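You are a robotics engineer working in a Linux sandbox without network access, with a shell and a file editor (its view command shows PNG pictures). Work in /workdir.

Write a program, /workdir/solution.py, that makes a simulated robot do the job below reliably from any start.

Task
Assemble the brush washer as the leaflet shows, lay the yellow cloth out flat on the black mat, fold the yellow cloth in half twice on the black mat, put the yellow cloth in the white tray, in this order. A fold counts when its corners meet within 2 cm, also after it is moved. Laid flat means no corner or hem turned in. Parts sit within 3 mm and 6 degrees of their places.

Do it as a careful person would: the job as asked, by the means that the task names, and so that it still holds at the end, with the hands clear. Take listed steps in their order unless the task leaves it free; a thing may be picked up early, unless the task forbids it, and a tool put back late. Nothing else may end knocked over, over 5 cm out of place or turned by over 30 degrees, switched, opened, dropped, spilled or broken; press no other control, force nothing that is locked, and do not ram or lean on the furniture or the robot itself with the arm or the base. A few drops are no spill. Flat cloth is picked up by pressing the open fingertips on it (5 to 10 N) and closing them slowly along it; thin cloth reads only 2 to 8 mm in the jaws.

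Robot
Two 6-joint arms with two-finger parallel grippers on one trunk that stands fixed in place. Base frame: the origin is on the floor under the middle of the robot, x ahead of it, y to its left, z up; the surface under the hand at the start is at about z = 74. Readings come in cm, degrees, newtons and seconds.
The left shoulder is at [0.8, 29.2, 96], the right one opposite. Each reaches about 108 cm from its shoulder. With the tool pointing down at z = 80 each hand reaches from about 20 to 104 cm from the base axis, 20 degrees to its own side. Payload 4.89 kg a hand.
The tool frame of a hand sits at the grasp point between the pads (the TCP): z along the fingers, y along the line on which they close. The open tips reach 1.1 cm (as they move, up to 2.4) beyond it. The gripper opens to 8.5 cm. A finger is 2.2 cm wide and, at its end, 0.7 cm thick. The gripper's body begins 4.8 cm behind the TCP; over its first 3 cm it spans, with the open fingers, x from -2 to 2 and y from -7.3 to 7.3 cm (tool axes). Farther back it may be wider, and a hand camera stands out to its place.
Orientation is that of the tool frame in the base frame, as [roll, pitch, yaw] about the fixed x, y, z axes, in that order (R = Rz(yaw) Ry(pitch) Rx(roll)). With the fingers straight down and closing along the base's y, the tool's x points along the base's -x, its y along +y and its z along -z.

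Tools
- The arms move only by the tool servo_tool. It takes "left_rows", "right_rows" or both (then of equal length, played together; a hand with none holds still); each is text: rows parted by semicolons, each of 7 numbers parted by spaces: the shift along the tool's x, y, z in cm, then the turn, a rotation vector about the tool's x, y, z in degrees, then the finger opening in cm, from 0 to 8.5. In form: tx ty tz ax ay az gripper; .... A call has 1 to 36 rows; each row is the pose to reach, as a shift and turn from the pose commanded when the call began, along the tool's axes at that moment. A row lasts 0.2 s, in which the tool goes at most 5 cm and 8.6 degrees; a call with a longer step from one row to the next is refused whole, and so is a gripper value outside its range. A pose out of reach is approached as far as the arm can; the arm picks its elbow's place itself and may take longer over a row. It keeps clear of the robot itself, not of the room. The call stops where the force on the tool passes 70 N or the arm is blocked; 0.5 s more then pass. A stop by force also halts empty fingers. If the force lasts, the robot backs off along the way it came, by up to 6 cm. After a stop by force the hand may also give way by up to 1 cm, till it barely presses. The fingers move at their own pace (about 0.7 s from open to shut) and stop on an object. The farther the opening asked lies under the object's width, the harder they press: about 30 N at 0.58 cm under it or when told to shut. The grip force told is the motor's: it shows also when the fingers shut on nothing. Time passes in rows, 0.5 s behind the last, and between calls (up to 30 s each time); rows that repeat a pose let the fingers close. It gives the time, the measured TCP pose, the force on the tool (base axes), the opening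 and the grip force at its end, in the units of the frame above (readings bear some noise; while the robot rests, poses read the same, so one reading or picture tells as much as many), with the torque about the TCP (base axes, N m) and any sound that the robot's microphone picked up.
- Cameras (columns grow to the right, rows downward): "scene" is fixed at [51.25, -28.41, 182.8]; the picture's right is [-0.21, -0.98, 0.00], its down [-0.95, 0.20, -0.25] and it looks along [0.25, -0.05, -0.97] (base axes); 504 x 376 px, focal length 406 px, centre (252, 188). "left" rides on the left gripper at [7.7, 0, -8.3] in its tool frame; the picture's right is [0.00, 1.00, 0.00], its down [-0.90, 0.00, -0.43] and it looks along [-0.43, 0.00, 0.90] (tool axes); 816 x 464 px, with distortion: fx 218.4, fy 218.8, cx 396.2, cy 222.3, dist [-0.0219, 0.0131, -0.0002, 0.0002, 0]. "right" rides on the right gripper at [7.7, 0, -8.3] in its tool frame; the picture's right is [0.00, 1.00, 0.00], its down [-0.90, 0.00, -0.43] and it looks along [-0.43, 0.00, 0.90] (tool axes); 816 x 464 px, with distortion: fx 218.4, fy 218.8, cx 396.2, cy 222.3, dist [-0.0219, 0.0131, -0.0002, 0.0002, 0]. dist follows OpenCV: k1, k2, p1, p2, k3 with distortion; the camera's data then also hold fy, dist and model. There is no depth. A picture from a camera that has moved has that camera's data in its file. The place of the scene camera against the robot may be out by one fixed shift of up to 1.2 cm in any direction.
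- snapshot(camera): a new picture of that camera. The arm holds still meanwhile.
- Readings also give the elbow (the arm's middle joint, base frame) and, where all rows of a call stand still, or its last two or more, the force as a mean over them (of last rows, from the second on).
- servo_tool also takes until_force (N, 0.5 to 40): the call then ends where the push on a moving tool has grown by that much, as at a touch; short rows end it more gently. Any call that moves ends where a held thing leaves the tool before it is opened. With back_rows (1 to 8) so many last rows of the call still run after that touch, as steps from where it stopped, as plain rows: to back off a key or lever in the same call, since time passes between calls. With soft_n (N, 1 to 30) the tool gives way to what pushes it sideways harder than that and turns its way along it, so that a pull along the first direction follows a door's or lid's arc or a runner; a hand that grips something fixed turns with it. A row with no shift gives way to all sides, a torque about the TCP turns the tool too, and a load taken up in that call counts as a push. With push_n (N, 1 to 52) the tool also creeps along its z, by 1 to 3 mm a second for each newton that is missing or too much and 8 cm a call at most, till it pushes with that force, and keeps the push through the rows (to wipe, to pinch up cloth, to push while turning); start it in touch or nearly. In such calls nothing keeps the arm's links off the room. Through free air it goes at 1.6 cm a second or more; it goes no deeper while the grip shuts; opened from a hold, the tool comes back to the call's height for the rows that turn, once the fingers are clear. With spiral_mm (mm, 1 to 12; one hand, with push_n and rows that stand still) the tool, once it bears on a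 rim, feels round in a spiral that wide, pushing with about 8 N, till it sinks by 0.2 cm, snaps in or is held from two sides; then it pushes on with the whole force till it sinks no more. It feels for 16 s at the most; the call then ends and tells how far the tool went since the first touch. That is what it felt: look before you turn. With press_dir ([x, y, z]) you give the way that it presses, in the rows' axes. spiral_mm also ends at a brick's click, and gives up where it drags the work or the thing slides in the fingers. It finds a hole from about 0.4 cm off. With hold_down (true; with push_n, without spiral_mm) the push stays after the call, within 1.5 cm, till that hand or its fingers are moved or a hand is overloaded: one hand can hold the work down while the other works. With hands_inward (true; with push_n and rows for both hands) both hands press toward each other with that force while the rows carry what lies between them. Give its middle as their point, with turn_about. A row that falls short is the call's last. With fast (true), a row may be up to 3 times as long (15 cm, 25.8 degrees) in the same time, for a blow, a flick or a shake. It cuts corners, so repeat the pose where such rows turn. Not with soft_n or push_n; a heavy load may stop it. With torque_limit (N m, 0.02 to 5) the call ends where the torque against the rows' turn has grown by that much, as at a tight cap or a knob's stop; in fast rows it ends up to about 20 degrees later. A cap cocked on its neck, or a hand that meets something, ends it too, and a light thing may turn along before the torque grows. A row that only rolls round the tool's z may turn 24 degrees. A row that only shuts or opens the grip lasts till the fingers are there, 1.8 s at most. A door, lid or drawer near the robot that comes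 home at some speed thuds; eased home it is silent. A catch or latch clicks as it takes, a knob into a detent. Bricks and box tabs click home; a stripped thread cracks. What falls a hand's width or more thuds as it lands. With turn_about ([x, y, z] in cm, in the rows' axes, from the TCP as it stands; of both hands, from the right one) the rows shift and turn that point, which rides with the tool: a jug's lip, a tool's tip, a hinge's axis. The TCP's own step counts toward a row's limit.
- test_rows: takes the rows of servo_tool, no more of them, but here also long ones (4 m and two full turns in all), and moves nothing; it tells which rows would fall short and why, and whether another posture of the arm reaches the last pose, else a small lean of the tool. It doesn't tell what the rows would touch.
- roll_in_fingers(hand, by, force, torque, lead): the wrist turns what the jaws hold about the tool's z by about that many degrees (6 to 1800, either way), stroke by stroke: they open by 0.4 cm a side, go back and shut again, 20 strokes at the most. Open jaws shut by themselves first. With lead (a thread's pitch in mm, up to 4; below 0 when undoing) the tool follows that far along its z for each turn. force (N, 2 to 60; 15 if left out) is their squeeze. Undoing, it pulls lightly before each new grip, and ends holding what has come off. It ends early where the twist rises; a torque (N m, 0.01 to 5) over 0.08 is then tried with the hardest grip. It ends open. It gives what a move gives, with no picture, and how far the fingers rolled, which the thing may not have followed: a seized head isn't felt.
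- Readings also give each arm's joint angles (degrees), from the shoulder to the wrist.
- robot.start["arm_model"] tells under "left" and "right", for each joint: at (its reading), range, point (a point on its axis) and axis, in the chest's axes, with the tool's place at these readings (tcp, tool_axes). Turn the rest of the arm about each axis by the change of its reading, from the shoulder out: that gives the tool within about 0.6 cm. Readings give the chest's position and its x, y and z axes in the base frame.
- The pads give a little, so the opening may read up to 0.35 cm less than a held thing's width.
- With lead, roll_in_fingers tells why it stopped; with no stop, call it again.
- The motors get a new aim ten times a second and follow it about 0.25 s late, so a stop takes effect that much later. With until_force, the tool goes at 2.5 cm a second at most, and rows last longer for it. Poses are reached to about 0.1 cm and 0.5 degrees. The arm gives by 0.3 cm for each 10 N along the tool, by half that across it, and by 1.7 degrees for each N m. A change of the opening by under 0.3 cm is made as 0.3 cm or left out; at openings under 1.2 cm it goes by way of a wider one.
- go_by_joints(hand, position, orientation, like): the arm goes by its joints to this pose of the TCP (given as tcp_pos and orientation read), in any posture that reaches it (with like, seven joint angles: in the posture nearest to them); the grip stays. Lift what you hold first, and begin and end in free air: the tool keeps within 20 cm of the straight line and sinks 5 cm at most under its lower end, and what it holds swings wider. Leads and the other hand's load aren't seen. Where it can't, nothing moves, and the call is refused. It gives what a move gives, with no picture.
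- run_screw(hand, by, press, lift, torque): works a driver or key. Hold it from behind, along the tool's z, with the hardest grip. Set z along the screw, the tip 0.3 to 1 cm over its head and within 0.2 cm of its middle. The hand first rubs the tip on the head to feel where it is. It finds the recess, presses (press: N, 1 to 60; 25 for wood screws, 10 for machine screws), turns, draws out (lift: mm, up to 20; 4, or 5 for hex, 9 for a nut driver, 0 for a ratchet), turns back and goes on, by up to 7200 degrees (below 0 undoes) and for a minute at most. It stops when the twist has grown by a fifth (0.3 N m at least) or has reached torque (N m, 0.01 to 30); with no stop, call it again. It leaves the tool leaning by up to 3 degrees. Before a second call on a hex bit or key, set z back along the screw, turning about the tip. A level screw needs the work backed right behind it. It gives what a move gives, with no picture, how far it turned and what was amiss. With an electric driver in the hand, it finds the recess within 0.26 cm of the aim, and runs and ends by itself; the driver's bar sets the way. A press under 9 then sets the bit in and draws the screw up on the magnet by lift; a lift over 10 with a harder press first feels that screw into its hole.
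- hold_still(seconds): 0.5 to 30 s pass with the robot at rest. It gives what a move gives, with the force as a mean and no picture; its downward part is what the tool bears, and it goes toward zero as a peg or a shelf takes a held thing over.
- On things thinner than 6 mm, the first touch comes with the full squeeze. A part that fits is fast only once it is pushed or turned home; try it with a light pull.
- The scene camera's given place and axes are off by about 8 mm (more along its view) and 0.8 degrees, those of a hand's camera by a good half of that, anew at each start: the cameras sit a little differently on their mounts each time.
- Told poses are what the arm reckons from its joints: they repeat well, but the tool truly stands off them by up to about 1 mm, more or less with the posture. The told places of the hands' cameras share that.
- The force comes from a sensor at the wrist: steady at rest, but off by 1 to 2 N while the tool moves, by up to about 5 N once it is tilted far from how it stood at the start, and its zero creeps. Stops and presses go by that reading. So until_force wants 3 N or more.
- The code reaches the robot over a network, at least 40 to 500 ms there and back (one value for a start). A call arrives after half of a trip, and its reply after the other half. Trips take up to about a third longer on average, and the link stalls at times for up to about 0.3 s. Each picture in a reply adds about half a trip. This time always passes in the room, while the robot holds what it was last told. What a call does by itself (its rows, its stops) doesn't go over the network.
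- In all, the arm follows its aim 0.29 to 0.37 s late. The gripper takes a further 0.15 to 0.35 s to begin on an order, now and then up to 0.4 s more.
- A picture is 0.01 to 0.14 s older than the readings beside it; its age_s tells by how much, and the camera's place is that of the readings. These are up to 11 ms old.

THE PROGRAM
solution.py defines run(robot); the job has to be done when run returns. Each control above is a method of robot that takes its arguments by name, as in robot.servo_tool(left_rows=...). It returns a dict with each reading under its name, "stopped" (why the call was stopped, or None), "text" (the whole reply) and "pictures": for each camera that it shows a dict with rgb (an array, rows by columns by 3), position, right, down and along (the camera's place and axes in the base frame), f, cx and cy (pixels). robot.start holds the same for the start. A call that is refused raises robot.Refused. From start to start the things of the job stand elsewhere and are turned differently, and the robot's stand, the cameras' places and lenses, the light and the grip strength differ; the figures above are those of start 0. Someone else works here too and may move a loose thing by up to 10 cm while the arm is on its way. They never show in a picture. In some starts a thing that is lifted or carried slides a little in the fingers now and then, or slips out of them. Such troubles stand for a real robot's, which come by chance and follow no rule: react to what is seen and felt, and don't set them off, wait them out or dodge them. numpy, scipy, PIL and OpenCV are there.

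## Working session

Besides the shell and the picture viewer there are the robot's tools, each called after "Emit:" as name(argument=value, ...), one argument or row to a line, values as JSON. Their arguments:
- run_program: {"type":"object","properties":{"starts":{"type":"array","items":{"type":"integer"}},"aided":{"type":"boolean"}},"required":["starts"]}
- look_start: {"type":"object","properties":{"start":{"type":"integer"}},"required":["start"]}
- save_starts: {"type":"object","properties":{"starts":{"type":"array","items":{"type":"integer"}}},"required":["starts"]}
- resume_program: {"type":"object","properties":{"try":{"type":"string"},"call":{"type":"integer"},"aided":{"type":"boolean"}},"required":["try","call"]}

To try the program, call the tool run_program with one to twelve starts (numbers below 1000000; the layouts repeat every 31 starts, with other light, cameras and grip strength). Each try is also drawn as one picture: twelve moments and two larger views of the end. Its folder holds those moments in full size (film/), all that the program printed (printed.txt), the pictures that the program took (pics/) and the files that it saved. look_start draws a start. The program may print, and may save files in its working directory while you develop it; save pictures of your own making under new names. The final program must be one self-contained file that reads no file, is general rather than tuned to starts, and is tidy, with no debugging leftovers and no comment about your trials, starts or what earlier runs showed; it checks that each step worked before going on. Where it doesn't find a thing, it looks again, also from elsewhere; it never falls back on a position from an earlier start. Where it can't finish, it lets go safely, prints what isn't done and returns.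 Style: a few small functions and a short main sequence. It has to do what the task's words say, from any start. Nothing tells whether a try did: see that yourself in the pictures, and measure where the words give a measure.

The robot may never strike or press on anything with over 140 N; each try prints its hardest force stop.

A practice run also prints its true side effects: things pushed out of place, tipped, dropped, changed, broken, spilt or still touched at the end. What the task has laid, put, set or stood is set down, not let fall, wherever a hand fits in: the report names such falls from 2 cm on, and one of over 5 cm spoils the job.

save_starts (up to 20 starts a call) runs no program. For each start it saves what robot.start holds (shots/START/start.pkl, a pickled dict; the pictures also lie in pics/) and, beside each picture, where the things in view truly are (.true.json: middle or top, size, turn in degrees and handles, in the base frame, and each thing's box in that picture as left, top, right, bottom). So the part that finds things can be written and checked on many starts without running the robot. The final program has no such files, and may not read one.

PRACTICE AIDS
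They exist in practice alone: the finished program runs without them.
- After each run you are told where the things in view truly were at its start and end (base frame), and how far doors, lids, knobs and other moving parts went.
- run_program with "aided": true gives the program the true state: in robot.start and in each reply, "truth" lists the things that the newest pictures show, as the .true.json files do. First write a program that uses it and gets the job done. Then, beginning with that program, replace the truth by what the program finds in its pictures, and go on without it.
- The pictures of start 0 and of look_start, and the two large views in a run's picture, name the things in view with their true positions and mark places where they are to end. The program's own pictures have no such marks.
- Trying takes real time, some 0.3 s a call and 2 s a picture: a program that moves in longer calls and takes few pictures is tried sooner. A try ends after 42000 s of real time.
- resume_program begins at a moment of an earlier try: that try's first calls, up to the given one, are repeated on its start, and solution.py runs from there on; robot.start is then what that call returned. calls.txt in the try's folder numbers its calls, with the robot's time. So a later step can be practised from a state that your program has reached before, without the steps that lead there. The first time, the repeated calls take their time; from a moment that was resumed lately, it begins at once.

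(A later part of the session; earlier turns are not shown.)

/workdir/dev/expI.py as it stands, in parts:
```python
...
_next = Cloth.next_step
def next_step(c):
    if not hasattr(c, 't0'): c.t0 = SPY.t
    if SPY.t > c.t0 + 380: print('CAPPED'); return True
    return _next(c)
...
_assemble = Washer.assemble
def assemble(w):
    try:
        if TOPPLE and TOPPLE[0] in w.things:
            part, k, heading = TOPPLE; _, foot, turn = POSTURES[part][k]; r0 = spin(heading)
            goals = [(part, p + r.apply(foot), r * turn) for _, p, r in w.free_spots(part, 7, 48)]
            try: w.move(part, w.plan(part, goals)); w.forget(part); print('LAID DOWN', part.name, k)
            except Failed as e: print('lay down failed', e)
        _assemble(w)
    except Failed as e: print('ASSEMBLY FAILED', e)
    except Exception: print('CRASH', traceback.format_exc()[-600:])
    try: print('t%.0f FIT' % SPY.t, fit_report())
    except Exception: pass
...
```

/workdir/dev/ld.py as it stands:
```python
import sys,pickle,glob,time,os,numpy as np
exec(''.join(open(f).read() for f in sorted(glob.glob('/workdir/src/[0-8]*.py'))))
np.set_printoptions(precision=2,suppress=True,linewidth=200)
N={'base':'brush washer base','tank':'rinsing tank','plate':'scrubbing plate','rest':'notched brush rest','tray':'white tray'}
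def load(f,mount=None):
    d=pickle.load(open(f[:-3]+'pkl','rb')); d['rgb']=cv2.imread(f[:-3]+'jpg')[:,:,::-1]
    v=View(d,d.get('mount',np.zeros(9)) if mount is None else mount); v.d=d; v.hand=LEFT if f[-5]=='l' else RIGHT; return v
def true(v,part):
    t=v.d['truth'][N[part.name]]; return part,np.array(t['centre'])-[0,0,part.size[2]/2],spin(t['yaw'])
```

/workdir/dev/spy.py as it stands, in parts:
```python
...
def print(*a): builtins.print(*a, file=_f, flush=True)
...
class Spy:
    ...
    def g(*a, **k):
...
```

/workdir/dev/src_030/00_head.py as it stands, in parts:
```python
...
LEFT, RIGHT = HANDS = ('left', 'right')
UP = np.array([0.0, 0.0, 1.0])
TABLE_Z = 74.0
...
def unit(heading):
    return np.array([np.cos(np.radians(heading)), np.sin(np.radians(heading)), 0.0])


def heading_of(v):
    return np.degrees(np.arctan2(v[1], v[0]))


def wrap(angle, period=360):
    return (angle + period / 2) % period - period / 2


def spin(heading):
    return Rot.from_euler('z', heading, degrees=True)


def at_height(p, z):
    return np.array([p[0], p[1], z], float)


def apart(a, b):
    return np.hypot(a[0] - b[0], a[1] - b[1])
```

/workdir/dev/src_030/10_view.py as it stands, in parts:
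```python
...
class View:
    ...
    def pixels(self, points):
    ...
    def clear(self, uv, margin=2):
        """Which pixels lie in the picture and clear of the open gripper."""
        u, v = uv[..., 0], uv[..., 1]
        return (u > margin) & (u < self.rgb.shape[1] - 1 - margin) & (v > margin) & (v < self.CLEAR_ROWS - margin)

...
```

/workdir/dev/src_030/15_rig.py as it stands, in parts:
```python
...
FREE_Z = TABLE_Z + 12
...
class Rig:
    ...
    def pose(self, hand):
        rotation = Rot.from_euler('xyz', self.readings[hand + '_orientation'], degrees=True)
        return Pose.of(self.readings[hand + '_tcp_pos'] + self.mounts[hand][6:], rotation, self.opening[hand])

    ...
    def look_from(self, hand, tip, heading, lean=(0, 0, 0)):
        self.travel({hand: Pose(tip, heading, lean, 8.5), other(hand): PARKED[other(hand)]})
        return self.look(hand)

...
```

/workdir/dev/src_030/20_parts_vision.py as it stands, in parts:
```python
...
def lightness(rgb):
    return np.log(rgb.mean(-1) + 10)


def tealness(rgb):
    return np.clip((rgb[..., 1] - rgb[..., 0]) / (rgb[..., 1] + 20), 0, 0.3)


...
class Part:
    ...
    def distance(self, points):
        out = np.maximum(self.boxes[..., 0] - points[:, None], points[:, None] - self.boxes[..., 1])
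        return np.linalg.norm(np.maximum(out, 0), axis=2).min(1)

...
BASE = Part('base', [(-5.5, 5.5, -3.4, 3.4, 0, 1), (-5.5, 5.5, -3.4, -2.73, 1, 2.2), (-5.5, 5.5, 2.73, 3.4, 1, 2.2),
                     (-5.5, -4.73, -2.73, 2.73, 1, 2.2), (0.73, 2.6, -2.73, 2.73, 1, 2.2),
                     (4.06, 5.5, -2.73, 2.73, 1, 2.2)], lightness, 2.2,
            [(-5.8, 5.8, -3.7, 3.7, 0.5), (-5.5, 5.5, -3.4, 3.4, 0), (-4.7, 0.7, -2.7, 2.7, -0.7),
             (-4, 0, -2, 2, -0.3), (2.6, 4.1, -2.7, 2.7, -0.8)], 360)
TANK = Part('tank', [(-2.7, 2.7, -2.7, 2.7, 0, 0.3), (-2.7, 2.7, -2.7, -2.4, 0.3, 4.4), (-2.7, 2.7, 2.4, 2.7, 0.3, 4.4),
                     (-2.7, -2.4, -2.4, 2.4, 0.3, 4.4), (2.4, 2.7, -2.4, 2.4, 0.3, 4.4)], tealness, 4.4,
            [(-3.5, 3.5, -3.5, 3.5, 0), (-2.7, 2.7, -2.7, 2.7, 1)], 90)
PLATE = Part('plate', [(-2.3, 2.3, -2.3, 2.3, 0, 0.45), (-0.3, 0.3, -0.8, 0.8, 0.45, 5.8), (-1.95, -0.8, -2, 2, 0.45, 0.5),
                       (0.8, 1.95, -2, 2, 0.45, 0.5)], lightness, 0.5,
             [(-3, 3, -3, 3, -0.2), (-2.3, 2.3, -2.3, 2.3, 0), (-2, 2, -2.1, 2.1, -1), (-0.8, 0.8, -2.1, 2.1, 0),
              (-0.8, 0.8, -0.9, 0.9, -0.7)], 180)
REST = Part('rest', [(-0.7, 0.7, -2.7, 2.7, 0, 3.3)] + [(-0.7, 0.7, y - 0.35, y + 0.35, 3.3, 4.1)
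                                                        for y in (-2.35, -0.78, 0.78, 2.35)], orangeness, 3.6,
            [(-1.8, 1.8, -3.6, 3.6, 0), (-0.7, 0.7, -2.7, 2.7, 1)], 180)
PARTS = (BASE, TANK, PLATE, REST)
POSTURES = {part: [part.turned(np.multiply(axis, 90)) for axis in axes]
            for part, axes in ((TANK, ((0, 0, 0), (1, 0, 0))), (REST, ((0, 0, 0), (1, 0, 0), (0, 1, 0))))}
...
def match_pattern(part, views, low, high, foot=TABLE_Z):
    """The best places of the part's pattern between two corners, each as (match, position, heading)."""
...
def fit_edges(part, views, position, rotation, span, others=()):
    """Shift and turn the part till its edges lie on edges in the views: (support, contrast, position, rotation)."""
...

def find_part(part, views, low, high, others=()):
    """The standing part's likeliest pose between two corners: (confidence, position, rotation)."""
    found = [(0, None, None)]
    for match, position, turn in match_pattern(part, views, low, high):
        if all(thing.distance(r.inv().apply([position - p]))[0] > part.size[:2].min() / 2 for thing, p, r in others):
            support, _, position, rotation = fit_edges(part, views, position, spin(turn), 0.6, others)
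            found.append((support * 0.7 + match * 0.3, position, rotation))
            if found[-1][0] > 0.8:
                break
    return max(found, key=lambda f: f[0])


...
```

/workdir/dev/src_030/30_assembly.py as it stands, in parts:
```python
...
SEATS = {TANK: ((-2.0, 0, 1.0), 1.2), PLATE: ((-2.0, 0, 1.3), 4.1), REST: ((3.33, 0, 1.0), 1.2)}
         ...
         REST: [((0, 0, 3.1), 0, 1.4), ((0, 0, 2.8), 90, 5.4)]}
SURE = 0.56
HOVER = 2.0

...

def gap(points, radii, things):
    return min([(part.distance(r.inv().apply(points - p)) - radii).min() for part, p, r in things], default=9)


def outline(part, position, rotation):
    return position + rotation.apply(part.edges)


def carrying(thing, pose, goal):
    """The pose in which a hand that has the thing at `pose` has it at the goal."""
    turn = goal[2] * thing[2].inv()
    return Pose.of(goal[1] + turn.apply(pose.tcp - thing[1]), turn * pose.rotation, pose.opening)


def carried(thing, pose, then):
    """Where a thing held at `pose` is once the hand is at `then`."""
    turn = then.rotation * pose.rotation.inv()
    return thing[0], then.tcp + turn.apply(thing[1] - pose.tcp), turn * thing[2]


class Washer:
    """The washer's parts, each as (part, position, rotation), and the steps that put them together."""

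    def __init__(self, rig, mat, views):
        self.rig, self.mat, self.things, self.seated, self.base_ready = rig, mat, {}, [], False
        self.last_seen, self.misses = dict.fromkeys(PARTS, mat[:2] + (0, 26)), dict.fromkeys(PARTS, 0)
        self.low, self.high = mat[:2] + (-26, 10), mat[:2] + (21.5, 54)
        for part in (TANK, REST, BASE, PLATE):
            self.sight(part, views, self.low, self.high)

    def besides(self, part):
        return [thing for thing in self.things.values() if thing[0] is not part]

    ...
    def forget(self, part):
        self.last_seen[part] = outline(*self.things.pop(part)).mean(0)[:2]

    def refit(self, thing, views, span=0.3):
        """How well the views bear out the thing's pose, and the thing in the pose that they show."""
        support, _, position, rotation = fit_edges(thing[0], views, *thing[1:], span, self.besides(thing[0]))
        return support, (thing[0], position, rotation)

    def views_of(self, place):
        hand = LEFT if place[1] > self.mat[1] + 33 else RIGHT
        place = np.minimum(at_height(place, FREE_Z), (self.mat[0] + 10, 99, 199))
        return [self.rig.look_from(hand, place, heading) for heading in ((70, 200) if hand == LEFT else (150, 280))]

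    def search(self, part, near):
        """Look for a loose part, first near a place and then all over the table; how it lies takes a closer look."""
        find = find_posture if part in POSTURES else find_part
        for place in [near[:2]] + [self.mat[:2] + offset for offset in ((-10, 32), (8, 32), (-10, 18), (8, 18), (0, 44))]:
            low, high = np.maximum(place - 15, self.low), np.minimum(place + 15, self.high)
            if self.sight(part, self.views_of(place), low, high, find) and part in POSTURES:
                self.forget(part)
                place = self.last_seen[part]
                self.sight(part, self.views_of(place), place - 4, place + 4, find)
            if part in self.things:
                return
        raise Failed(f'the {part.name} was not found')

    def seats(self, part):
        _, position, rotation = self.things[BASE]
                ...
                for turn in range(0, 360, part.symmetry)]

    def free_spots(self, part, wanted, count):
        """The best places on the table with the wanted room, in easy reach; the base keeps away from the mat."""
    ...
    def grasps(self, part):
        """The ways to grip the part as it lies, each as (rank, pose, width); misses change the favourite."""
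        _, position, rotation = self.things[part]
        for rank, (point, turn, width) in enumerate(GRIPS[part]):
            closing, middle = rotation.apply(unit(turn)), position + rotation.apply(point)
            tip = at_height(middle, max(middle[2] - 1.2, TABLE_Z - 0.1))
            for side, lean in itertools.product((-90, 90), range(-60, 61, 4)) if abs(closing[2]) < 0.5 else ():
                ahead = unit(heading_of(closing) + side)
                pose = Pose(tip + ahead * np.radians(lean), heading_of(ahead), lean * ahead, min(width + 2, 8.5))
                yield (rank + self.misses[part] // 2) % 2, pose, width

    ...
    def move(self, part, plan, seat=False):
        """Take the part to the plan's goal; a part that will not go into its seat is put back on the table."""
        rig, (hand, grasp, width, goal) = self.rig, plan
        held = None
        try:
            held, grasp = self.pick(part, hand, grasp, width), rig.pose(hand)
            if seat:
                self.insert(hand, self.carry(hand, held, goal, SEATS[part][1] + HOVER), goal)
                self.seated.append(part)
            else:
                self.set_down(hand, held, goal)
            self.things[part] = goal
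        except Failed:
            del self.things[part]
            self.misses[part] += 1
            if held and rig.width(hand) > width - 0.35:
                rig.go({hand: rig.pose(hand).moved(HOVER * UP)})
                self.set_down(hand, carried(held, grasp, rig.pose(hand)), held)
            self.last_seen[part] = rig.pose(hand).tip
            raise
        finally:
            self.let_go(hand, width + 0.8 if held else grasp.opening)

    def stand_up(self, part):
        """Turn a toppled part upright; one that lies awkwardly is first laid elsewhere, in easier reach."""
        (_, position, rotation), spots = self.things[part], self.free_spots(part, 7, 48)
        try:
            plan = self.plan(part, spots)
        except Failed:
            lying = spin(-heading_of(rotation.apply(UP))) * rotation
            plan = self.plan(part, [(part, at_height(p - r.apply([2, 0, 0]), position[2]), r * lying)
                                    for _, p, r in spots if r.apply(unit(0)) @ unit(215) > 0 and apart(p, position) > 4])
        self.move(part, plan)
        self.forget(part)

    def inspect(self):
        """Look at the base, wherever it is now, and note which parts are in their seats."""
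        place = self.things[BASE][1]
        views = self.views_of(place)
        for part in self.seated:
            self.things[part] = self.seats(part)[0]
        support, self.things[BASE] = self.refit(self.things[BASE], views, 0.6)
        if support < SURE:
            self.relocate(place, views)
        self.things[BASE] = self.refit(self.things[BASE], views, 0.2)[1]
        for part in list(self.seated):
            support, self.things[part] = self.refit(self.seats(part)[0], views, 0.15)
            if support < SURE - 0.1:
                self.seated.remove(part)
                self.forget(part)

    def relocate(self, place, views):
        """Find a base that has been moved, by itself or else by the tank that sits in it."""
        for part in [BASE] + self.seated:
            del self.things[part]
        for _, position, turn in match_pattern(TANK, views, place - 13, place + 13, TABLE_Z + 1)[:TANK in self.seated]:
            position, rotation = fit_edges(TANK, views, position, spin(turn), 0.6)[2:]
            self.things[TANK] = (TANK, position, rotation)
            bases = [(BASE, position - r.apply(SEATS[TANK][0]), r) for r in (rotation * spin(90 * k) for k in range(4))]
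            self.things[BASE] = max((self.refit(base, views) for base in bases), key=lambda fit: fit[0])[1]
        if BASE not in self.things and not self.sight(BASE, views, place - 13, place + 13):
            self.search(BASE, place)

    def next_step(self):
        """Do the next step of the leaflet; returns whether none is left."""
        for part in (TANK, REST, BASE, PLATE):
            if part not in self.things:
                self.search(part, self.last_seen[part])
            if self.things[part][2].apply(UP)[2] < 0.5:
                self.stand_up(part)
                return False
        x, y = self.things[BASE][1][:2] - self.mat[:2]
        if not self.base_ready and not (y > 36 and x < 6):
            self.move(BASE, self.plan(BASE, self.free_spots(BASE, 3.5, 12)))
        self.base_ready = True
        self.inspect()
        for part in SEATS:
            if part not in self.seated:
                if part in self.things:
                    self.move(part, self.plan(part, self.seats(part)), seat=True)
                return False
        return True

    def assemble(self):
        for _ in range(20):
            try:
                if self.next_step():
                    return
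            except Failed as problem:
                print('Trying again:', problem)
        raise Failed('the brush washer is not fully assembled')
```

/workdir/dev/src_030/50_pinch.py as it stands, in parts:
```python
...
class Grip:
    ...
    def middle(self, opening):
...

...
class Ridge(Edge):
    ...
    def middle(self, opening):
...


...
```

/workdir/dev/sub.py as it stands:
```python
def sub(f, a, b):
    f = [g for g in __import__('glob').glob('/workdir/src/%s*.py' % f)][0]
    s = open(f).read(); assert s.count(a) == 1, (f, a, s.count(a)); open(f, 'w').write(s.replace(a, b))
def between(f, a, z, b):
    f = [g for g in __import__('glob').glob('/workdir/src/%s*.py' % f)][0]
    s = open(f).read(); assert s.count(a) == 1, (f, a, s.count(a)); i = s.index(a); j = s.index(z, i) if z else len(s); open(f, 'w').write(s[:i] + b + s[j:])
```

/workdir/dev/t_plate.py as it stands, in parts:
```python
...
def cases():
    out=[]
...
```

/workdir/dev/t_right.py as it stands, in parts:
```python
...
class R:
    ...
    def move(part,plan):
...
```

```bash
cd /workdir; cat > /tmp/e.py <<'E'
exec(open('dev/sub.py').read())
sub('20','''def tealness(rgb):''','''def ribbing(rgb):
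    light = lightness(rgb)
    fine = abs(light - cv2.GaussianBlur(light, (0, 0), 0.7))
    return cv2.GaussianBlur(fine / (fine + 0.005), (0, 0), 1.5)


def tealness(rgb):''')
between('20',"(0.8, 1.95, -2, 2, 0.45, 0.5)], lightness","REST =","""(0.8, 1.95, -2, 2, 0.45, 0.5)], ribbing, 0.5,
             [(-3.5, 3.5, -3.5, 3.5, 0), (-2.4, 2.4, -2.4, 2.4, 1), (-0.7, 0.7, -2.1, 2.1, 0.4)], 180)
""")
E
python3 /tmp/e.py; cat > dev/t_cand.py <<'E'
exec(open('dev/t_plate.py').read().split("def mk")[0])
def one(c):
    R,fs=c; al=sorted(glob.glob(R+'*.pkl'))
    M={h:[pickle.load(open(f,'rb'))['mount'] for f in al[11:40] if f[-5]==h[0]][0] for h in HANDS}
    vs=[load(f,M[LEFT if f[-5]=='l' else RIGHT]) for f in fs]; T=vs[-1].d['truth']; out=[]
    if not all(N[p.name] in T for p in PARTS): return out
    for part in PARTS:
        t=true(vs[-1],part); others=[true(vs[-1],p) for p in PARTS if p is not part and T[N[p.name]]['tilt']<5]
        if T[N[part.name]]['tilt']>5: continue
        if abs(t[1][2]-74)>0.3:
            continue
        if part is BASE and true(vs[-1],TANK)[1][2]>74.5: continue
        if not any(v.clear(v.pixels(outline(*t))).mean()>0.9 for v in vs): continue
        cs=[]
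        for m,q,h in match_pattern(part,vs,t[1][:2]-14,t[1][:2]+14)[:6]:
            if gap(q[None],0,others)<=part.size[:2].min()/2: continue
            s,con,q,r=fit_edges(part,vs,q,spin(h),0.6,others)
            cs.append((m,s,con,apart(q,t[1]),abs(wrap(heading_of(r.apply(unit(0)))-heading_of(t[2].apply(unit(0))),part.symmetry))))
        out.append((fs[0],len(fs),part.name,np.array(cs)))
    # seats
    b=true(vs[-1],BASE)
    if 'inspect' in fs[0]:
        for part in SEATS:
            seat=(part,b[1]+b[2].apply(SEATS[part][0]),b[2]); t=true(vs[-1],part); others=[true(vs[-1],p) for p in PARTS if p is not part]
            if part is PLATE and true(vs[-1],TANK)[1][2]<74.5: continue
            out.append((fs[0],0,part.name,(apart(t[1],seat[1])<1,*fit_edges(part,vs,*seat[1:],0.15,others)[:2])))
    return out
if __name__=='__main__':
    with Pool(2) as pool: rs=sum(pool.map(one,cases()),[])
    pickle.dump(rs,open('/tmp/cand.pkl','wb'))
E
time python3 dev/t_cand.py; cat > /tmp/c2.py <<'E'
import pickle,numpy as np
rs=pickle.load(open('/tmp/cand.pkl','rb'))
for name in ('base','tank','plate','rest'):
    for w in (0.3,0.5):
        tr,fa=[],[]
        for f,n,p,c in rs:
            if n and p==name and len(c):
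                conf=c[:,0]*w+c[:,1]*(1-w); g=(c[:,3]<0.4)&(c[:,4]<5); b=c[:,3]>3
                tr.append(conf[g].max() if g.any() else 0); fa.append(conf[b].max() if b.any() else 0)
        print(name,w,len(tr),'true',np.sort(tr)[:7].round(2),np.median(tr).round(2),'false',np.sort(fa)[-6:].round(2))
    a=np.array([c for f,n,p,c in rs if not n and p==name])
    if len(a): print('   seat in',np.sort(a[a[:,0]>0,1])[:6].round(2),'out',np.sort(a[a[:,0]==0,1])[-6:].round(2),'contrast in',np.sort(a[a[:,0]>0,2])[:4].round(2),'out',np.sort(a[a[:,0]==0,2])[-4:].round(2))
E
python3 /tmp/c2.py
```

```text
base 0.3 53 true [0.   0.   0.   0.   0.8  0.83 0.83] 0.87 false [0.6  0.6  0.6  0.6  0.61 0.62]
base 0.5 53 true [0.   0.   0.   0.   0.74 0.77 0.79] 0.83 false [0.55 0.55 0.55 0.56 0.58 0.58]
tank 0.3 49 true [0.79 0.79 0.81 0.82 0.84 0.84 0.84] 0.89 false [0.43 0.46 0.51 0.53 0.53 0.55]
tank 0.5 49 true [0.79 0.8  0.81 0.82 0.82 0.83 0.83] 0.88 false [0.45 0.49 0.56 0.58 0.58 0.6 ]
   seat in [0.73 0.74 0.75 0.77 0.8  0.8 ] out [0.5  0.5  0.5  0.53 0.53 0.54] contrast in [0.59 0.6  0.62 0.62] out [0.38 0.38 0.38 0.39]
plate 0.3 85 true [0.   0.   0.   0.59 0.63 0.64 0.64] 0.72 false [0.5  0.5  0.52 0.53 0.54 0.54]
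plate 0.5 85 true [0.   0.   0.   0.59 0.68 0.68 0.68] 0.74 false [0.51 0.52 0.52 0.52 0.53 0.53]
   seat in [0.43 0.46 0.47 0.49 0.49 0.5 ] out [0.29 0.3  0.31 0.37 0.37 0.38] contrast in [0.52 0.53 0.53 0.54] out [0.4  0.41 0.41 0.42]
rest 0.3 87 true [0. 0. 0. 0. 0. 0. 0.] 0.73 false [0.42 0.43 0.44 0.46 0.52 0.54]
rest 0.5 87 true [0. 0. 0. 0. 0. 0. 0.] 0.73 false [0.44 0.45 0.47 0.47 0.48 0.51]
   seat in [0.62 0.63 0.67 0.68 0.69 0.73] out [0.55 0.56 0.56 0.56 0.56 0.59] contrast in [0.59 0.6  0.61 0.63] out [0.41 0.42 0.42 0.43]
real	2m46.153s
user	5m4.005s
sys	0m3.199s
```

```bash
cd /workdir; cat > /tmp/c3.py <<'E'
import pickle,numpy as np
np.set_printoptions(precision=2,suppress=True,linewidth=200)
rs=pickle.load(open('/tmp/cand.pkl','rb'))
for f,n,p,c in rs:
    if n and len(c):
        conf=c[:,0]*.5+c[:,1]*.5; g=(c[:,3]<0.4)&(c[:,4]<5)
        if not g.any() or conf[g].max()<0.66 or not g[conf.argmax()]: print(f[5:],p,c[conf.argmax()],c[c[:,3].argmin()] if c[:,3].argmin()!=conf.argmax() else '')
    elif n: print(f,p,'none')
E
python3 /tmp/c3.py
```

```text
030_start1/004_start_r.jpg base [  0.53   0.43   0.36  11.43 105.  ] [ 0.45  0.31  0.28  3.4  84.75]
030_start1/017_search_l.jpg plate [0.71 0.7  0.42 0.54 0.36] 
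030_start1/021_search_r.jpg base [  0.47   0.59   0.43   3.98 179.52] [ 0.46  0.36  0.31  2.1  91.88]
030_start23/012_inspect_l.jpg rest [0.69 0.57 0.45 0.21 9.16] 
030_start23/015_inspect_l.jpg rest [0.65 0.47 0.46 0.22 8.21] 
030_start23/018_inspect_l.jpg rest [0.68 0.38 0.37 1.11 0.86] 
030_start30/012_inspect_l.jpg rest [ 0.55  0.35  0.48  0.47 15.63] 
030_start30/015_inspect_l.jpg rest [ 0.54  0.53  0.49  1.05 28.3 ] 
030_start30/018_inspect_l.jpg rest [ 0.55  0.46  0.49  1.03 28.3 ] 
030_start5/004_start_r.jpg rest [0.49 0.72 0.6  0.08 0.16] 
030_start5/012_search_l.jpg rest [0.74 0.78 0.58 0.64 1.3 ] 
030_start5/014_search_l.jpg rest [0.74 0.78 0.59 0.68 1.05] 
030_start5/019_search_r.jpg plate [ 0.74  0.5   0.37  0.13 89.91] 
030_start5/032_search_l.jpg rest [0.7  0.79 0.61 0.66 1.05] 
030_start7/011_inspect_l.jpg rest [0.48 0.76 0.56 0.17 1.  ] 
030_start7/014_inspect_l.jpg plate [0.87 0.6  0.45 0.43 0.48] 
030_start7/014_inspect_l.jpg rest [0.49 0.77 0.56 0.11 1.48] 
030_start7/019_inspect_l.jpg rest [0.48 0.75 0.57 0.17 1.48] 
030_start7/022_inspect_l.jpg rest [0.48 0.76 0.58 0.15 1.  ] 
030_start7/029_inspect_l.jpg rest [0.49 0.77 0.57 0.07 1.43] 
030_start8/028_search_l.jpg rest [0.52 0.7  0.61 0.2  0.23] 
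030_start8/040_search_l.jpg rest [0.52 0.68 0.61 0.18 0.23] 
023_start14/004_start_r.jpg plate [0.59 0.59 0.43 0.13 0.48] 
023_start2/004_start_r.jpg rest [0.62 0.68 0.6  0.03 0.43] 
023_start20/004_start_r.jpg base [ 0.56  0.43  0.37  2.47 89.52] 
023_start24/004_start_r.jpg base [  0.48   0.57   0.41   7.32 179.  ] [0.46 0.29 0.3  2.99 1.48]
```

```bash
cd /workdir; cat > /tmp/e.py <<'E'
exec(open('dev/sub.py').read())
between('20','def find_part(',None,'''def gap(points, radii, things):
    return min([(part.distance(r.inv().apply(points - p)) - radii).min() for part, p, r in things], default=9)


def find_part(part, views, low, high, others=()):
    """The standing part's likeliest pose between two corners: (confidence, position, rotation)."""
    found = [(0, None, None)]
    for match, position, turn in match_pattern(part, views, low, high):
        if gap(position[None], 0, others) > part.size[:2].min() / 2 and found[-1][0] < 0.8:
            support, _, position, rotation = fit_edges(part, views, position, spin(turn), 0.6, others)
            found.append(((support + match) / 2, position, rotation))
    return max(found, key=lambda f: f[0])


def find_posture(part, views, low, high, others):
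    """As find_part, but the part may have toppled, even onto the base: the pose whose edges stand out most."""
    found = [(0, 0, None, None)]
    for (shape, foot, turn), on_base in itertools.product(POSTURES[part], (False, True)):
        places = [place for place in match_pattern(shape, views, low, high, TABLE_Z + on_base * BASE.face)
                  if on_base == (gap(at_height(place[1], TABLE_Z + 0.1)[None], 0, others) == 0)]
        for (match, position, heading), flip in itertools.product(places[:2], (0, 180)):
            rotation = spin(heading + flip)
            for span in (0.8, 0.3):
                support, contrast, position, rotation = fit_edges(shape, views, position, rotation, span, others)
            found.append((contrast, (support + match) / 2, position + rotation.apply(foot), rotation * turn))
    return max(found, key=lambda f: f[0])[1:]
''')
between('30','def gap(','def outline(','')
sub('30','SURE = 0.56\n','SURE, IN_SEAT = 0.57, 0.47\n')
sub('30','''        self.low, self.high = mat''','''        self.glances = itertools.cycle((0, 15, -15, 8, -8))
        self.low, self.high = mat''')
between('30','    def views_of(','    def search(','''    def views_of(self, place):
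        """Two views of a place, from sides that differ a little from one time to the next."""
        hand = LEFT if place[1] > self.mat[1] + 33 else RIGHT
        place, turn = np.minimum(at_height(place, FREE_Z), (self.mat[0] + 10, 99, 199)), next(self.glances)
        return [self.rig.look_from(hand, place, heading + turn) for heading in ((70, 200) if hand == LEFT else (150, 280))]

''')
sub('30','''        _, position, rotation = self.things[part]
        for rank,''','''        _, position, rotation = self.things[part]
        floor = outline(*self.things[part])[:, 2].min()
        for rank,''')
sub('30','max(middle[2] - 1.2, TABLE_Z - 0.1)','max(middle[2] - 1.2, floor - 0.1)')
sub('30','''            self.last_seen[part] = rig.pose(hand).tip
            raise
        finally:
''','''            raise
        finally:
            self.last_seen[part] = rig.pose(hand).tip
''')
sub('30','''            lying = spin(-heading_of(rotation.apply(UP))) * rotation
            plan = self.plan(part, [(part, at_height(p - r.apply([2, 0, 0]), position[2]), r * lying)
''','''            lying = spin(-heading_of(rotation.apply(UP))) * rotation
            foot = np.array([-2, 0, -lying.apply(part.edges)[:, 2].min()])
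            plan = self.plan(part, [(part, p + r.apply(foot), r * lying)
''')
between('30','    def inspect(','        for _, position, turn in match_pattern(TANK','''    def inspect(self):
        """Look at the base, wherever it is now, and note which parts are in their seats."""
        place = self.things[BASE][1]
        views = self.views_of(place)
        support, self.things[BASE] = self.refit(self.things[BASE], views, 0.6)
        if support < SURE:
            self.relocate(place, views)
        self.things[BASE] = self.refit(self.things[BASE], views, 0.2)[1]
        while self.seated:
            self.things.pop(self.seated.pop(), None)
        for part in SEATS:
            seat = self.seats(part)[0]
            if part in self.things or fit_edges(part, views, *seat[1:], 0.15, self.besides(part))[1] < IN_SEAT:
                break
            self.things[part] = seat
            self.seated.append(part)

    def relocate(self, place, views):
        """Find a base that has been moved, by itself or else by the tank that sits in it."""
        for part in {BASE, *self.seated} & set(self.things):
            self.forget(part)
''')
between('30','    def next_step(','    def assemble(','''    def next_step(self):
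        """Do the next step of the leaflet, or what has to come before it; returns whether none is left."""
        if BASE not in self.things:
            self.search(BASE, self.last_seen[BASE])
        if self.base_ready:
            self.inspect()
        loose = [part for part in SEATS if part not in self.seated]
        lost = [part for part in loose if part not in self.things]
        toppled = [part for part, _, rotation in self.things.values() if rotation.apply(UP)[2] < 0.5]
        if lost:
            self.search(lost[0], self.last_seen[lost[0]])
        elif toppled:
            self.stand_up(toppled[0])
        elif not self.base_ready:
            x, y = self.things[BASE][1][:2] - self.mat[:2]
            if y < 36 or x > 6:
                self.move(BASE, self.plan(BASE, self.free_spots(BASE, 3.5, 12)))
            self.base_ready = True
        elif loose:
            self.move(loose[0], self.plan(loose[0], self.seats(loose[0])), seat=True)
        return not loose

''')
sub('30','for _ in range(20):','for _ in range(32):')
E
python3 /tmp/e.py; cat dev/t_top4.py; cat /tmp/m2.py; cat dev/mock2.py | head -70; cat dev/t_right.py
```

```text
exec(open('/workdir/dev/ld.py').read())
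from multiprocessing import Pool
def job(a):
    fs,part,find=a; part={'r':REST,'t':TANK}[part]; V=[load(f,load(sorted(glob.glob(os.path.dirname(f)+'/*_%s.jpg'%f[-5]))[-1]).mount) for f in fs]; t=V[-1].d['truth'].get(N[part.name])
    seen=[int(v.clear(v.pixels(np.array(t['centre'])))) for v in V]; place=np.array(t['centre']); t0=time.time()
    c,p,r=find(part,V,place[:2]-(15 if find is find_posture else 25),np.minimum(place[:2]+25,(100,21)),())
    if p is None: return '%s none seen%s'%(fs[0][14:-12],seen)
    return '%s %s seen%s z%.1f conf %.2f err %s up %s yaw%.0f %.1fs'%(fs[0][14:-12],part.name,''.join(map(str,seen)),t['centre'][2]-74,c,(p+r.apply([0,0,part.size[2]/2])-place).round(1),r.apply(UP).round(1),t['yaw'],time.time()-t0)
J=[]
for d in sorted(glob.glob('runs/023_start*')):
    fs=sorted(glob.glob(d+'/0*.jpg')); J+=[(fs[4:8],'r',find_part),(fs[6:8],'r',find_posture),(fs[6:8],'t',find_posture)][:2+(d[-1] in '046')]
for d,ks in (('023_start4',(32,34,39)),('023_start14',(28,32,43,48,53,57,68))):
    for k in ks: J.append(([glob.glob('runs/%s/%03d*.jpg'%(d,i))[0] for i in (k,k+1)],'r',find_posture))
cv2.setNumThreads(1)
with Pool(2) as p: print('\n'.join(p.map(job,J)))
exec(open('/workdir/dev/mock2.py').read().split("if __name__")[0])
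pick=S.Washer.pick; S.Cloth.fold_and_stow=lambda c:0; S.Washer.insert=lambda *a:0
for k in sys.argv[1:]:
    m=setup(k)
    def pk(w,part,hand,grasp,width): m.held=width; return pick(w,part,hand,grasp,width)
    S.Washer.pick=pk; S.print('== start',k); S.run(m); S.print('time',round(m.t))
# kinematic stand-in with the parts' truth as vision: catches typos, reach and roll limits
import sys,os,pickle,json,glob,numpy as np
from scipy.spatial.transform import Rotation as Rot
sys.path.insert(0,'/workdir'); os.makedirs('/tmp/mock',exist_ok=True); os.chdir('/tmp/mock')
import solution as S
class Refused(Exception): pass
class M:
    Refused=Refused
    def __init__(s,k):
        st=s.start=pickle.load(open('/workdir/shots/%s/start.pkl'%k,'rb')); s.T={}
        for f in glob.glob('/workdir/shots/%s/pics/*.true.json'%k):
            for t in json.load(open(f))['things']: s.T.setdefault(t['name'],t)
        s.T['white tray']['centre']=s.T['white tray'].get('top') or s.T['white tray']['centre']
        s.p={h:np.array(st[h+'_tcp_pos']) for h in('left','right')}; s.R={h:Rot.from_euler('xyz',st[h+'_orientation'],degrees=True) for h in s.p}; s.w={h:8.5 for h in s.p}; s.t=0; s.roll={}; s.held=0.3
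    def rep(s):
        r=dict(time_s=s.t,stopped=None,text='',truth=list(s.T.values()))
        for h in s.p: r.update({h+'_tcp_pos':s.p[h].tolist(),h+'_orientation':s.R[h].as_euler('xyz',degrees=True).tolist(),h+'_grip_width':max(s.w[h],s.held),h+'_ft_force':[0,0,0],h+'_moment':[0,0,0]})
        return r
    def servo_tool(s,**kw):
        for h in s.p:
            if h+'_rows' not in kw: continue
            A=np.array([[float(x) for x in r.split()] for r in kw[h+'_rows'].split(';')]); assert len(A)<=36
            p0,R0=s.p[h],s.R[h]; bad=set()
            for a in A:
                p=p0+R0.apply(a[:3]); R=R0*Rot.from_rotvec(a[3:6],degrees=True); k=3 if kw.get('fast') else 1
                assert np.linalg.norm(p-s.p[h])<=5.001*k and (s.R[h].inv()*R).magnitude()<=np.radians(8.6*k) and 0<=a[6]<=8.5,(h,a)
                e,ro,_=S.arm_at(h,S.Pose.of(p,R,0))
                if e>81.3: bad.add('stretch%.1f@%s'%(e,p.round()))
                if abs(ro)>173 or abs(ro-s.roll.get(h,ro))>90: bad.add('roll')
                s.p[h],s.R[h],s.w[h],s.roll[h]=p,R,a[6],ro
            if bad: S.print('!!',h,bad,s.p[h].round(1),'t',round(s.t))
        s.t+=0.2*len(A)+0.8; return s.rep()
    def snapshot(s,camera): return dict(pictures={camera:s.start['pictures'][camera]})
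def setup(k):
    m=M(k); S.Spy.snapshot=lambda s,camera: m.snapshot(camera)
    S.find_mat=lambda v: np.array([*m.T['black mat']['top'][:2],0]); S.calibrate=lambda v,mo,mat: mat
    def fp(part,views,low,high,others=()):
        t=m.T[S.NAMES[part.name]]; return 0.9,S.at_height(t['centre'],74),S.spin(t['yaw'])
    S.find_part=fp; S.Washer.sight.__defaults__=(fp,); S.find_posture=fp; S.fit_edges=lambda part,views,p,r,*a,**k:(0.9,0.6,p,r); return m
if __name__=='__main__':
    pick=S.Washer.pick
    for k in sys.argv[1:]:
        m=setup(k)
        def pk(w,part,hand,grasp,width): m.held=width; return pick(w,part,hand,grasp,width)
        S.Washer.pick=pk; S.Washer.insert=lambda *a:0; S.print('== start',k); S.run(m); S.print('time',round(m.t))
# random toppled poses, kinematic only
exec(open('/workdir/dev/ld.py').read())
from multiprocessing import Pool
class R:
    Refused=KeyError
    def __init__(s):
        s.start={}; s.bad=set(); s.roll={}; s.low=99; s.held=0
        for h in HANDS: s.start.update({h+'_tcp_pos':PARKED[h].tcp,h+'_orientation':PARKED[h].rotation.as_euler('xyz',degrees=True),h+'_grip_width':8.5,h+'_ft_force':[0,0,0],h+'_moment':[0,0,0],'stopped':None})
    def servo_tool(s,**kw):
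        r=s.start=dict(s.start)
        for h in HANDS:
            if h+'_rows' not in kw: continue
            p0,R0=np.array(r[h+'_tcp_pos']),Rot.from_euler('xyz',r[h+'_orientation'],degrees=True); pl,Rl=p0,R0
            for a in [[float(x) for x in q.split()] for q in kw[h+'_rows'].split(';')]:
                p,Q=p0+R0.apply(a[:3]),R0*Rot.from_rotvec(a[3:6],degrees=True); assert np.linalg.norm(p-pl)<5 and (Rl.inv()*Q).magnitude()<np.radians(8.6); pl,Rl=p,Q
                P=Pose.of(p,Q,a[6]); e,ro,_=arm_at(h,P); b,rad=hand_balls(P); s.low=min(s.low,(b[12:,2]-rad[12:]).min()-74)
                if e>81.3: s.bad.add('stretch')
                if abs(ro)>174 or abs(ro-s.roll.get(h,ro))>90: s.bad.add('roll')
                s.roll[h]=ro
            r.update({h+'_tcp_pos':p,h+'_orientation':Q.as_euler('xyz',degrees=True),h+'_grip_width':max(a[6],s.held)})
        return r
Rig.look=lambda *a:None; Washer.sight=lambda *a:0; Washer.refit=lambda w,t,*a:(1,t)
def job(k):
    g=np.random.default_rng(k); mat=np.array([78.8,g.choice([-32.7,-37.7]),0]); r=R(); w=Washer(Rig(r),mat,[]); t0=time.time()
    w.things[BASE]=(BASE,at_height(mat[:2]+(g.uniform(-11,-3),g.uniform(36,40)),74),spin(g.uniform(0,360)))
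    part=TANK if k%5==0 else REST
    if part is REST:
        for p in (TANK,PLATE): w.things[p]=w.seats(p)[0]
    while 1:
        sh,foot,turn=POSTURES[part][1 if part is TANK else 1+k%2]; S=spin(g.uniform(0,360)); c=at_height(mat[:2]+(g.uniform(-18,16),g.uniform(22,44)),74)
        T=(part,c+S.apply(foot),S*turn)
        if gap(outline(*T),0,w.besides(part))>0.5: break
    s='%2d %s z%.1f at%s up%4.0f gap%.1f'%(k,part.name,foot[2],(c-mat)[:2].round(),heading_of(T[2].apply(UP)),gap(outline(*T),0,w.besides(part)))
    mv=w.move
    def move(part,plan):
        nonlocal s,T; h,gr,wd,T=plan; rel=carrying(w.things[part],gr,T); r.held=wd
        s+=' | %s %+.0f>%+.0f'%(h[0],gr.lean@unit(gr.heading),rel.lean@unit(rel.heading))+('%s%.0f'%((T[1]-mat)[:2].round(),heading_of(T[2].apply(UP))) if T[2].apply(UP)[2]<.5 else ''); mv(part,plan); r.held=0
    w.move=move
    for i in range(3):
        w.things[part]=T
        try: w.stand_up(part)
        except Failed as e: s+=' FAIL %s'%e; break
        if T[2].apply(UP)[2]>.9: break
    return s+' low%.1f %s %.0fs'%(r.low,r.bad or '',time.time()-t0)
with Pool(2) as p: print('\n'.join(p.map(job,range(int(sys.argv[1])))))
```

```bash
cd /workdir; cat > dev/t_top5.py <<'E'
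exec(open('/workdir/dev/ld.py').read())
from multiprocessing import Pool
def job(a):
    fs,part=a; part={'r':REST,'t':TANK}[part]; V=[load(f) for f in fs]; T=V[-1].d['truth']; t=T.get(N[part.name])
    others=[true(V[-1],p) for p in PARTS if p is not part and T[N[p.name]]['tilt']<5]
    seen=[int(v.clear(v.pixels(np.array(t['centre'])))) for v in V]; place=np.array(t['centre']); t0=time.time()
    c,p,r=find_posture(part,V,place[:2]-12,np.minimum(place[:2]+12,(100,21)),others)
    if p is None: return '%s none seen%s'%(fs[0][14:-12],seen)
    return '%s %s seen%s z%.1f tilt%.0f conf %.2f err %s up %s yaw%.0f %.1fs'%(fs[0][5:-12],part.name,''.join(map(str,seen)),t['centre'][2]-74,t['tilt'],c,(p+r.apply([0,0,part.size[2]/2])-place).round(1),r.apply(UP).round(1),t['yaw'],time.time()-t0)
J=[]
for d,p,ks in (('023_start4','r',(32,34)),('023_start14','r',(28,32,43)),('030_start8','r',(12,14,17,19,118,120,122,124)),('030_start0','r',(12,14,17,19)),('030_start1','r',(12,14)),('030_start9','r',(12,14)),('030_start5','t',(12,14,17,19,22,24))):
    for k in ks:
        fs=[glob.glob('runs/%s/%03d*.jpg'%(d,i))[0] for i in (k,k+1)]
        if all('search' in f for f in fs): J.append((fs,p))
cv2.setNumThreads(1)
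with Pool(2) as p: print('\n'.join(p.map(job,J)))
E
python3 dev/t_top5.py
```

```text
030_start8/012_ rest seen11 z2.7 tilt90 conf 0.84 err [-0.   0.1  0. ] up [ 1.  -0.1  0. ] yaw90 3.5s
030_start8/014_ rest seen11 z2.7 tilt90 conf 0.84 err [-0.   0.1  0. ] up [ 1.  -0.1  0. ] yaw90 3.7s
030_start8/017_ rest seen11 z2.1 tilt0 conf 0.73 err [-0.   0.1 -0. ] up [0. 0. 1.] yaw90 3.6s
030_start8/019_ rest seen11 z2.1 tilt0 conf 0.73 err [-0.   0.1 -0. ] up [0. 0. 1.] yaw90 3.8s
030_start8/118_ rest seen11 z2.9 tilt90 conf 0.84 err [0.  0.1 0. ] up [0.6 0.8 0. ] yaw54 2.8s
8/120_ none seen[0, 0]
030_start8/122_ rest seen10 z2.9 tilt90 conf 0.88 err [0.  0.1 0. ] up [0.6 0.8 0. ] yaw54 2.7s
030_start8/124_ rest seen11 z2.9 tilt90 conf 0.85 err [0.  0.1 0. ] up [0.6 0.8 0. ] yaw54 2.8s
030_start0/012_ rest seen11 z0.7 tilt90 conf 0.87 err [ 0. -0.  0.] up [-0.7  0.7  0. ] yaw-46 3.9s
030_start0/014_ rest seen11 z0.7 tilt90 conf 0.88 err [ 0.1 -0.   0. ] up [-0.7  0.7  0. ] yaw-46 4.0s
030_start0/017_ rest seen11 z2.1 tilt0 conf 0.84 err [ 0.  0. -0.] up [0. 0. 1.] yaw-45 3.5s
030_start0/019_ rest seen11 z2.1 tilt0 conf 0.85 err [ 0.  0. -0.] up [0. 0. 1.] yaw-45 3.7s
030_start1/012_ rest seen11 z2.7 tilt90 conf 0.88 err [-0.  -0.1  0. ] up [1. 0. 0.] yaw-90 3.9s
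030_start1/014_ rest seen11 z2.7 tilt90 conf 0.88 err [-0.  -0.1  0. ] up [1. 0. 0.] yaw-90 4.0s
030_start9/012_ rest seen11 z0.7 tilt90 conf 0.88 err [-0.1  0.1  0. ] up [ 1. -0.  0.] yaw-3 4.7s
030_start9/014_ rest seen11 z0.7 tilt90 conf 0.89 err [-0.1  0.1  0. ] up [ 1.  -0.1  0. ] yaw-3 3.8s
030_start5/012_ tank seen11 z2.7 tilt90 conf 0.96 err [ 0.1 -0.   0. ] up [ 1. -0.  0.] yaw0 2.0s
030_start5/014_ tank seen11 z2.7 tilt90 conf 0.96 err [ 0.1 -0.   0. ] up [ 1. -0.  0.] yaw0 2.0s
030_start5/017_ tank seen01 z2.7 tilt90 conf 0.92 err [0.1 0.  0. ] up [ 1. -0.  0.] yaw-1 1.7s
030_start5/019_ tank seen11 z2.7 tilt90 conf 0.97 err [ 0.1 -0.   0. ] up [ 1. -0.  0.] yaw-1 2.4s
030_start5/022_ tank seen11 z2.7 tilt90 conf 0.95 err [ 0. -0.  0.] up [-0. -1.  0.] yaw-90 2.0s
030_start5/024_ tank seen11 z2.7 tilt90 conf 0.96 err [ 0. -0.  0.] up [ 0. -1.  0.] yaw-90 2.4s
```

```bash
cd /workdir; python3 - <<'E'
s=open('dev/t_right.py').read()
a=s.index("    while 1:"); b=s.index("    s='%2d")
s=s[:a]+"""    part=REST
    for p in (TANK,PLATE): w.things[p]=w.seats(p)[0]
    sh,foot,turn=POSTURES[REST][2]; _,bp,br=w.things[BASE]; S=br*spin(g.uniform(-5,5)); c=bp+br.apply([4.7,0,2.2]); T=(part,c+S.apply(foot),S*turn)
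"""+s[b:]
open('/tmp/t_onbase.py','w').write(s)
E
python3 /tmp/t_onbase.py 24; python3 dev/t_right.py 24 | cut -c1-150
```

```text
 0 rest z0.7 at[-4. 37.] up   9 gap0.0 | r +0>+0[-8. 27.]-90 | r +52>-38 low2.0  1s
 1 rest z0.7 at[ 1. 35.] up -20 gap0.0 | l +0>+0[-8. 27.]-90 | r +56>-34 low2.5  1s
 2 rest z0.7 at[-5. 42.] up  34 gap0.0 | l +0>+0[-7. 24.]135 | r -32>+58 low2.3  1s
 3 rest z0.7 at[-13.  37.] up-154 gap0.0 | r -44>+46 low3.0  1s
 4 rest z0.7 at[-3. 42.] up  30 gap0.0 | l +0>+0[-7. 24.]135 | r -32>+58 low2.3  1s
 5 rest z0.7 at[-6. 43.] up  98 gap0.0 | l +52>-38 low2.0  1s
 6 rest z0.7 at[-12.  41.] up 140 gap0.0 | l +60>-30 low3.6  1s
 7 rest z0.7 at[-3. 44.] up  79 gap0.0 | l +52>-38 low2.0  0s
 8 rest z0.7 at[-2. 33.] up -72 gap0.0 | r -32>+58 low2.3  1s
 9 rest z0.7 at[-8. 34.] up -78 gap0.0 | r +56>-34 low2.9  1s
10 rest z0.7 at[-7. 43.] up  54 gap0.0 | l +48>-42 low1.2  0s
11 rest z0.7 at[-2. 39.] up   7 gap0.0 | l +0>+0[-8. 27.]-90 | r +56>-34 low2.5  1s
12 rest z0.7 at[-1. 41.] up  63 gap0.0 | l +48>-42 low1.2  0s
13 rest z0.7 at[-4. 44.] up  90 gap0.0 | l +52>-38 low2.0  1s
14 rest z0.7 at[-5. 35.] up -49 gap0.0 | r -32>+58 low2.3  1s
15 rest z0.7 at[ 0. 39.] up  17 gap0.0 | l +0>+0[-8. 27.]-90 | r +52>-38 low2.0  1s
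16 rest z0.7 at[-10.  40.] up 127 gap0.0 | l +56>-34 low2.9  1s
17 rest z0.7 at[-13.  42.] up 130 gap0.0 | l +52>-38 low2.0  1s
18 rest z0.7 at[-1. 39.] up  34 gap0.0 | l +0>+0[-1. 24.]135 | r +48>-42 low1.2  1s
19 rest z0.7 at[ 1. 39.] up  20 gap0.0 | l +0>+0[-14.  27.]-90 | r +52>-38 low2.0  1s
20 rest z0.7 at[-12.  36.] up-173 gap0.0 | r +52>-38 low2.0  1s
21 rest z0.7 at[-2. 41.] up  33 gap0.0 | l +0>+0[-4. 24.]135 | r -32>+58 low2.3  1s
22 rest z0.7 at[-12.  32.] up-125 gap0.0 | r +52>-38 low2.0  1s
23 rest z0.7 at[-2. 40.] up  42 gap0.0 | l +48>-42 low1.2  0s
 0 tank z2.7 at[13. 35.] up-157 gap13.3 | l +48>-42 low1.3  1s
 1 rest z0.7 at[ 1. 23.] up 147 gap5.6 | r +52>-38 low2.0  1s
 2 rest z2.7 at[ 7. 26.] up 126 gap13.9 | r -40>+50 low2.8  1s
 3 rest z0.7 at[-3. 33.] up  34 gap2.4 | r +52>+52[-7. 24.]135 | r -32>+58 low1.3  1s
 4 rest z2.7 at[12. 34.] up -27 gap11.3 | r -16>-16[-8. 27.]-90 | r +56>-34 low3.2  1s
 5 tank z2.7 at[-16.  44.] up -74 gap4.1 | r +56>-34 low3.0  0s
 6 rest z2.7 at[ 4. 37.] up -95 gap4.7 | r +60>-30 low3.6  1s
 7 rest z0.7 at[12. 22.] up 108 gap14.0 | r -32>+58 low2.3  1s
 8 rest z2.7 at[-14.  33.] up  44 gap6.5 | l +48>-42 low1.5  1s
 9 rest z0.7 at[13. 41.] up-102 gap15.3 | r +56>-34 low2.5  0s
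10 tank z2.7 at[10. 43.] up-179 gap11.3 | l +60>-30 low3.7  1s
11 rest z0.7 at[14. 24.] up  53 gap16.4 | r -8>-8[-7. 24.]135 | r -32>+58 low2.3  1s
12 rest z2.7 at[-10.  37.] up  36 gap1.1 | r +24>+24[-13.  24.]135 | r -40>+50 low2.8  1s
13 rest z0.7 at[14. 36.] up  28 gap11.7 | r -16>-16[-13.  24.]135 | r -32>+58 low2.3  1s
14 rest z2.7 at[ 1. 39.] up 141 gap2.2 | l -40>+50 low2.8  1s
15 tank z2.7 at[11. 34.] up-169 gap6.3 | r -40>+50 low2.9  1s
16 rest z2.7 at[-17.  41.] up 134 gap2.3 | l +60>-30 low3.6  1s
17 rest z0.7 at[ 7. 22.] up-140 gap14.8 | r +52>-38 low2.0  1s
18 rest z2.7 at[-2. 25.] up 118 gap7.0 | r +48>-42 low1.5  1s
19 rest z0.7 at[ 6. 39.] up 112 gap1.9 | l +0>+0[-13.  24.]135 | r -32>+58 low2.3  1s
20 tank z2.7 at[-16.  24.] up  57 gap6.4 | r -32>+58 low2.4  1s
21 rest z0.7 at[15. 31.] up-133 gap13.7 | r +56>-34 low2.5  1s
22 rest z2.7 at[16. 41.] up  75 gap17.9 | r +40>+40[-1. 24.]135 | r +48>-42 low1.5  1s
23 rest z0.7 at[11. 26.] up-125 gap12.3 | r +52>-38 low2.0  0s
```

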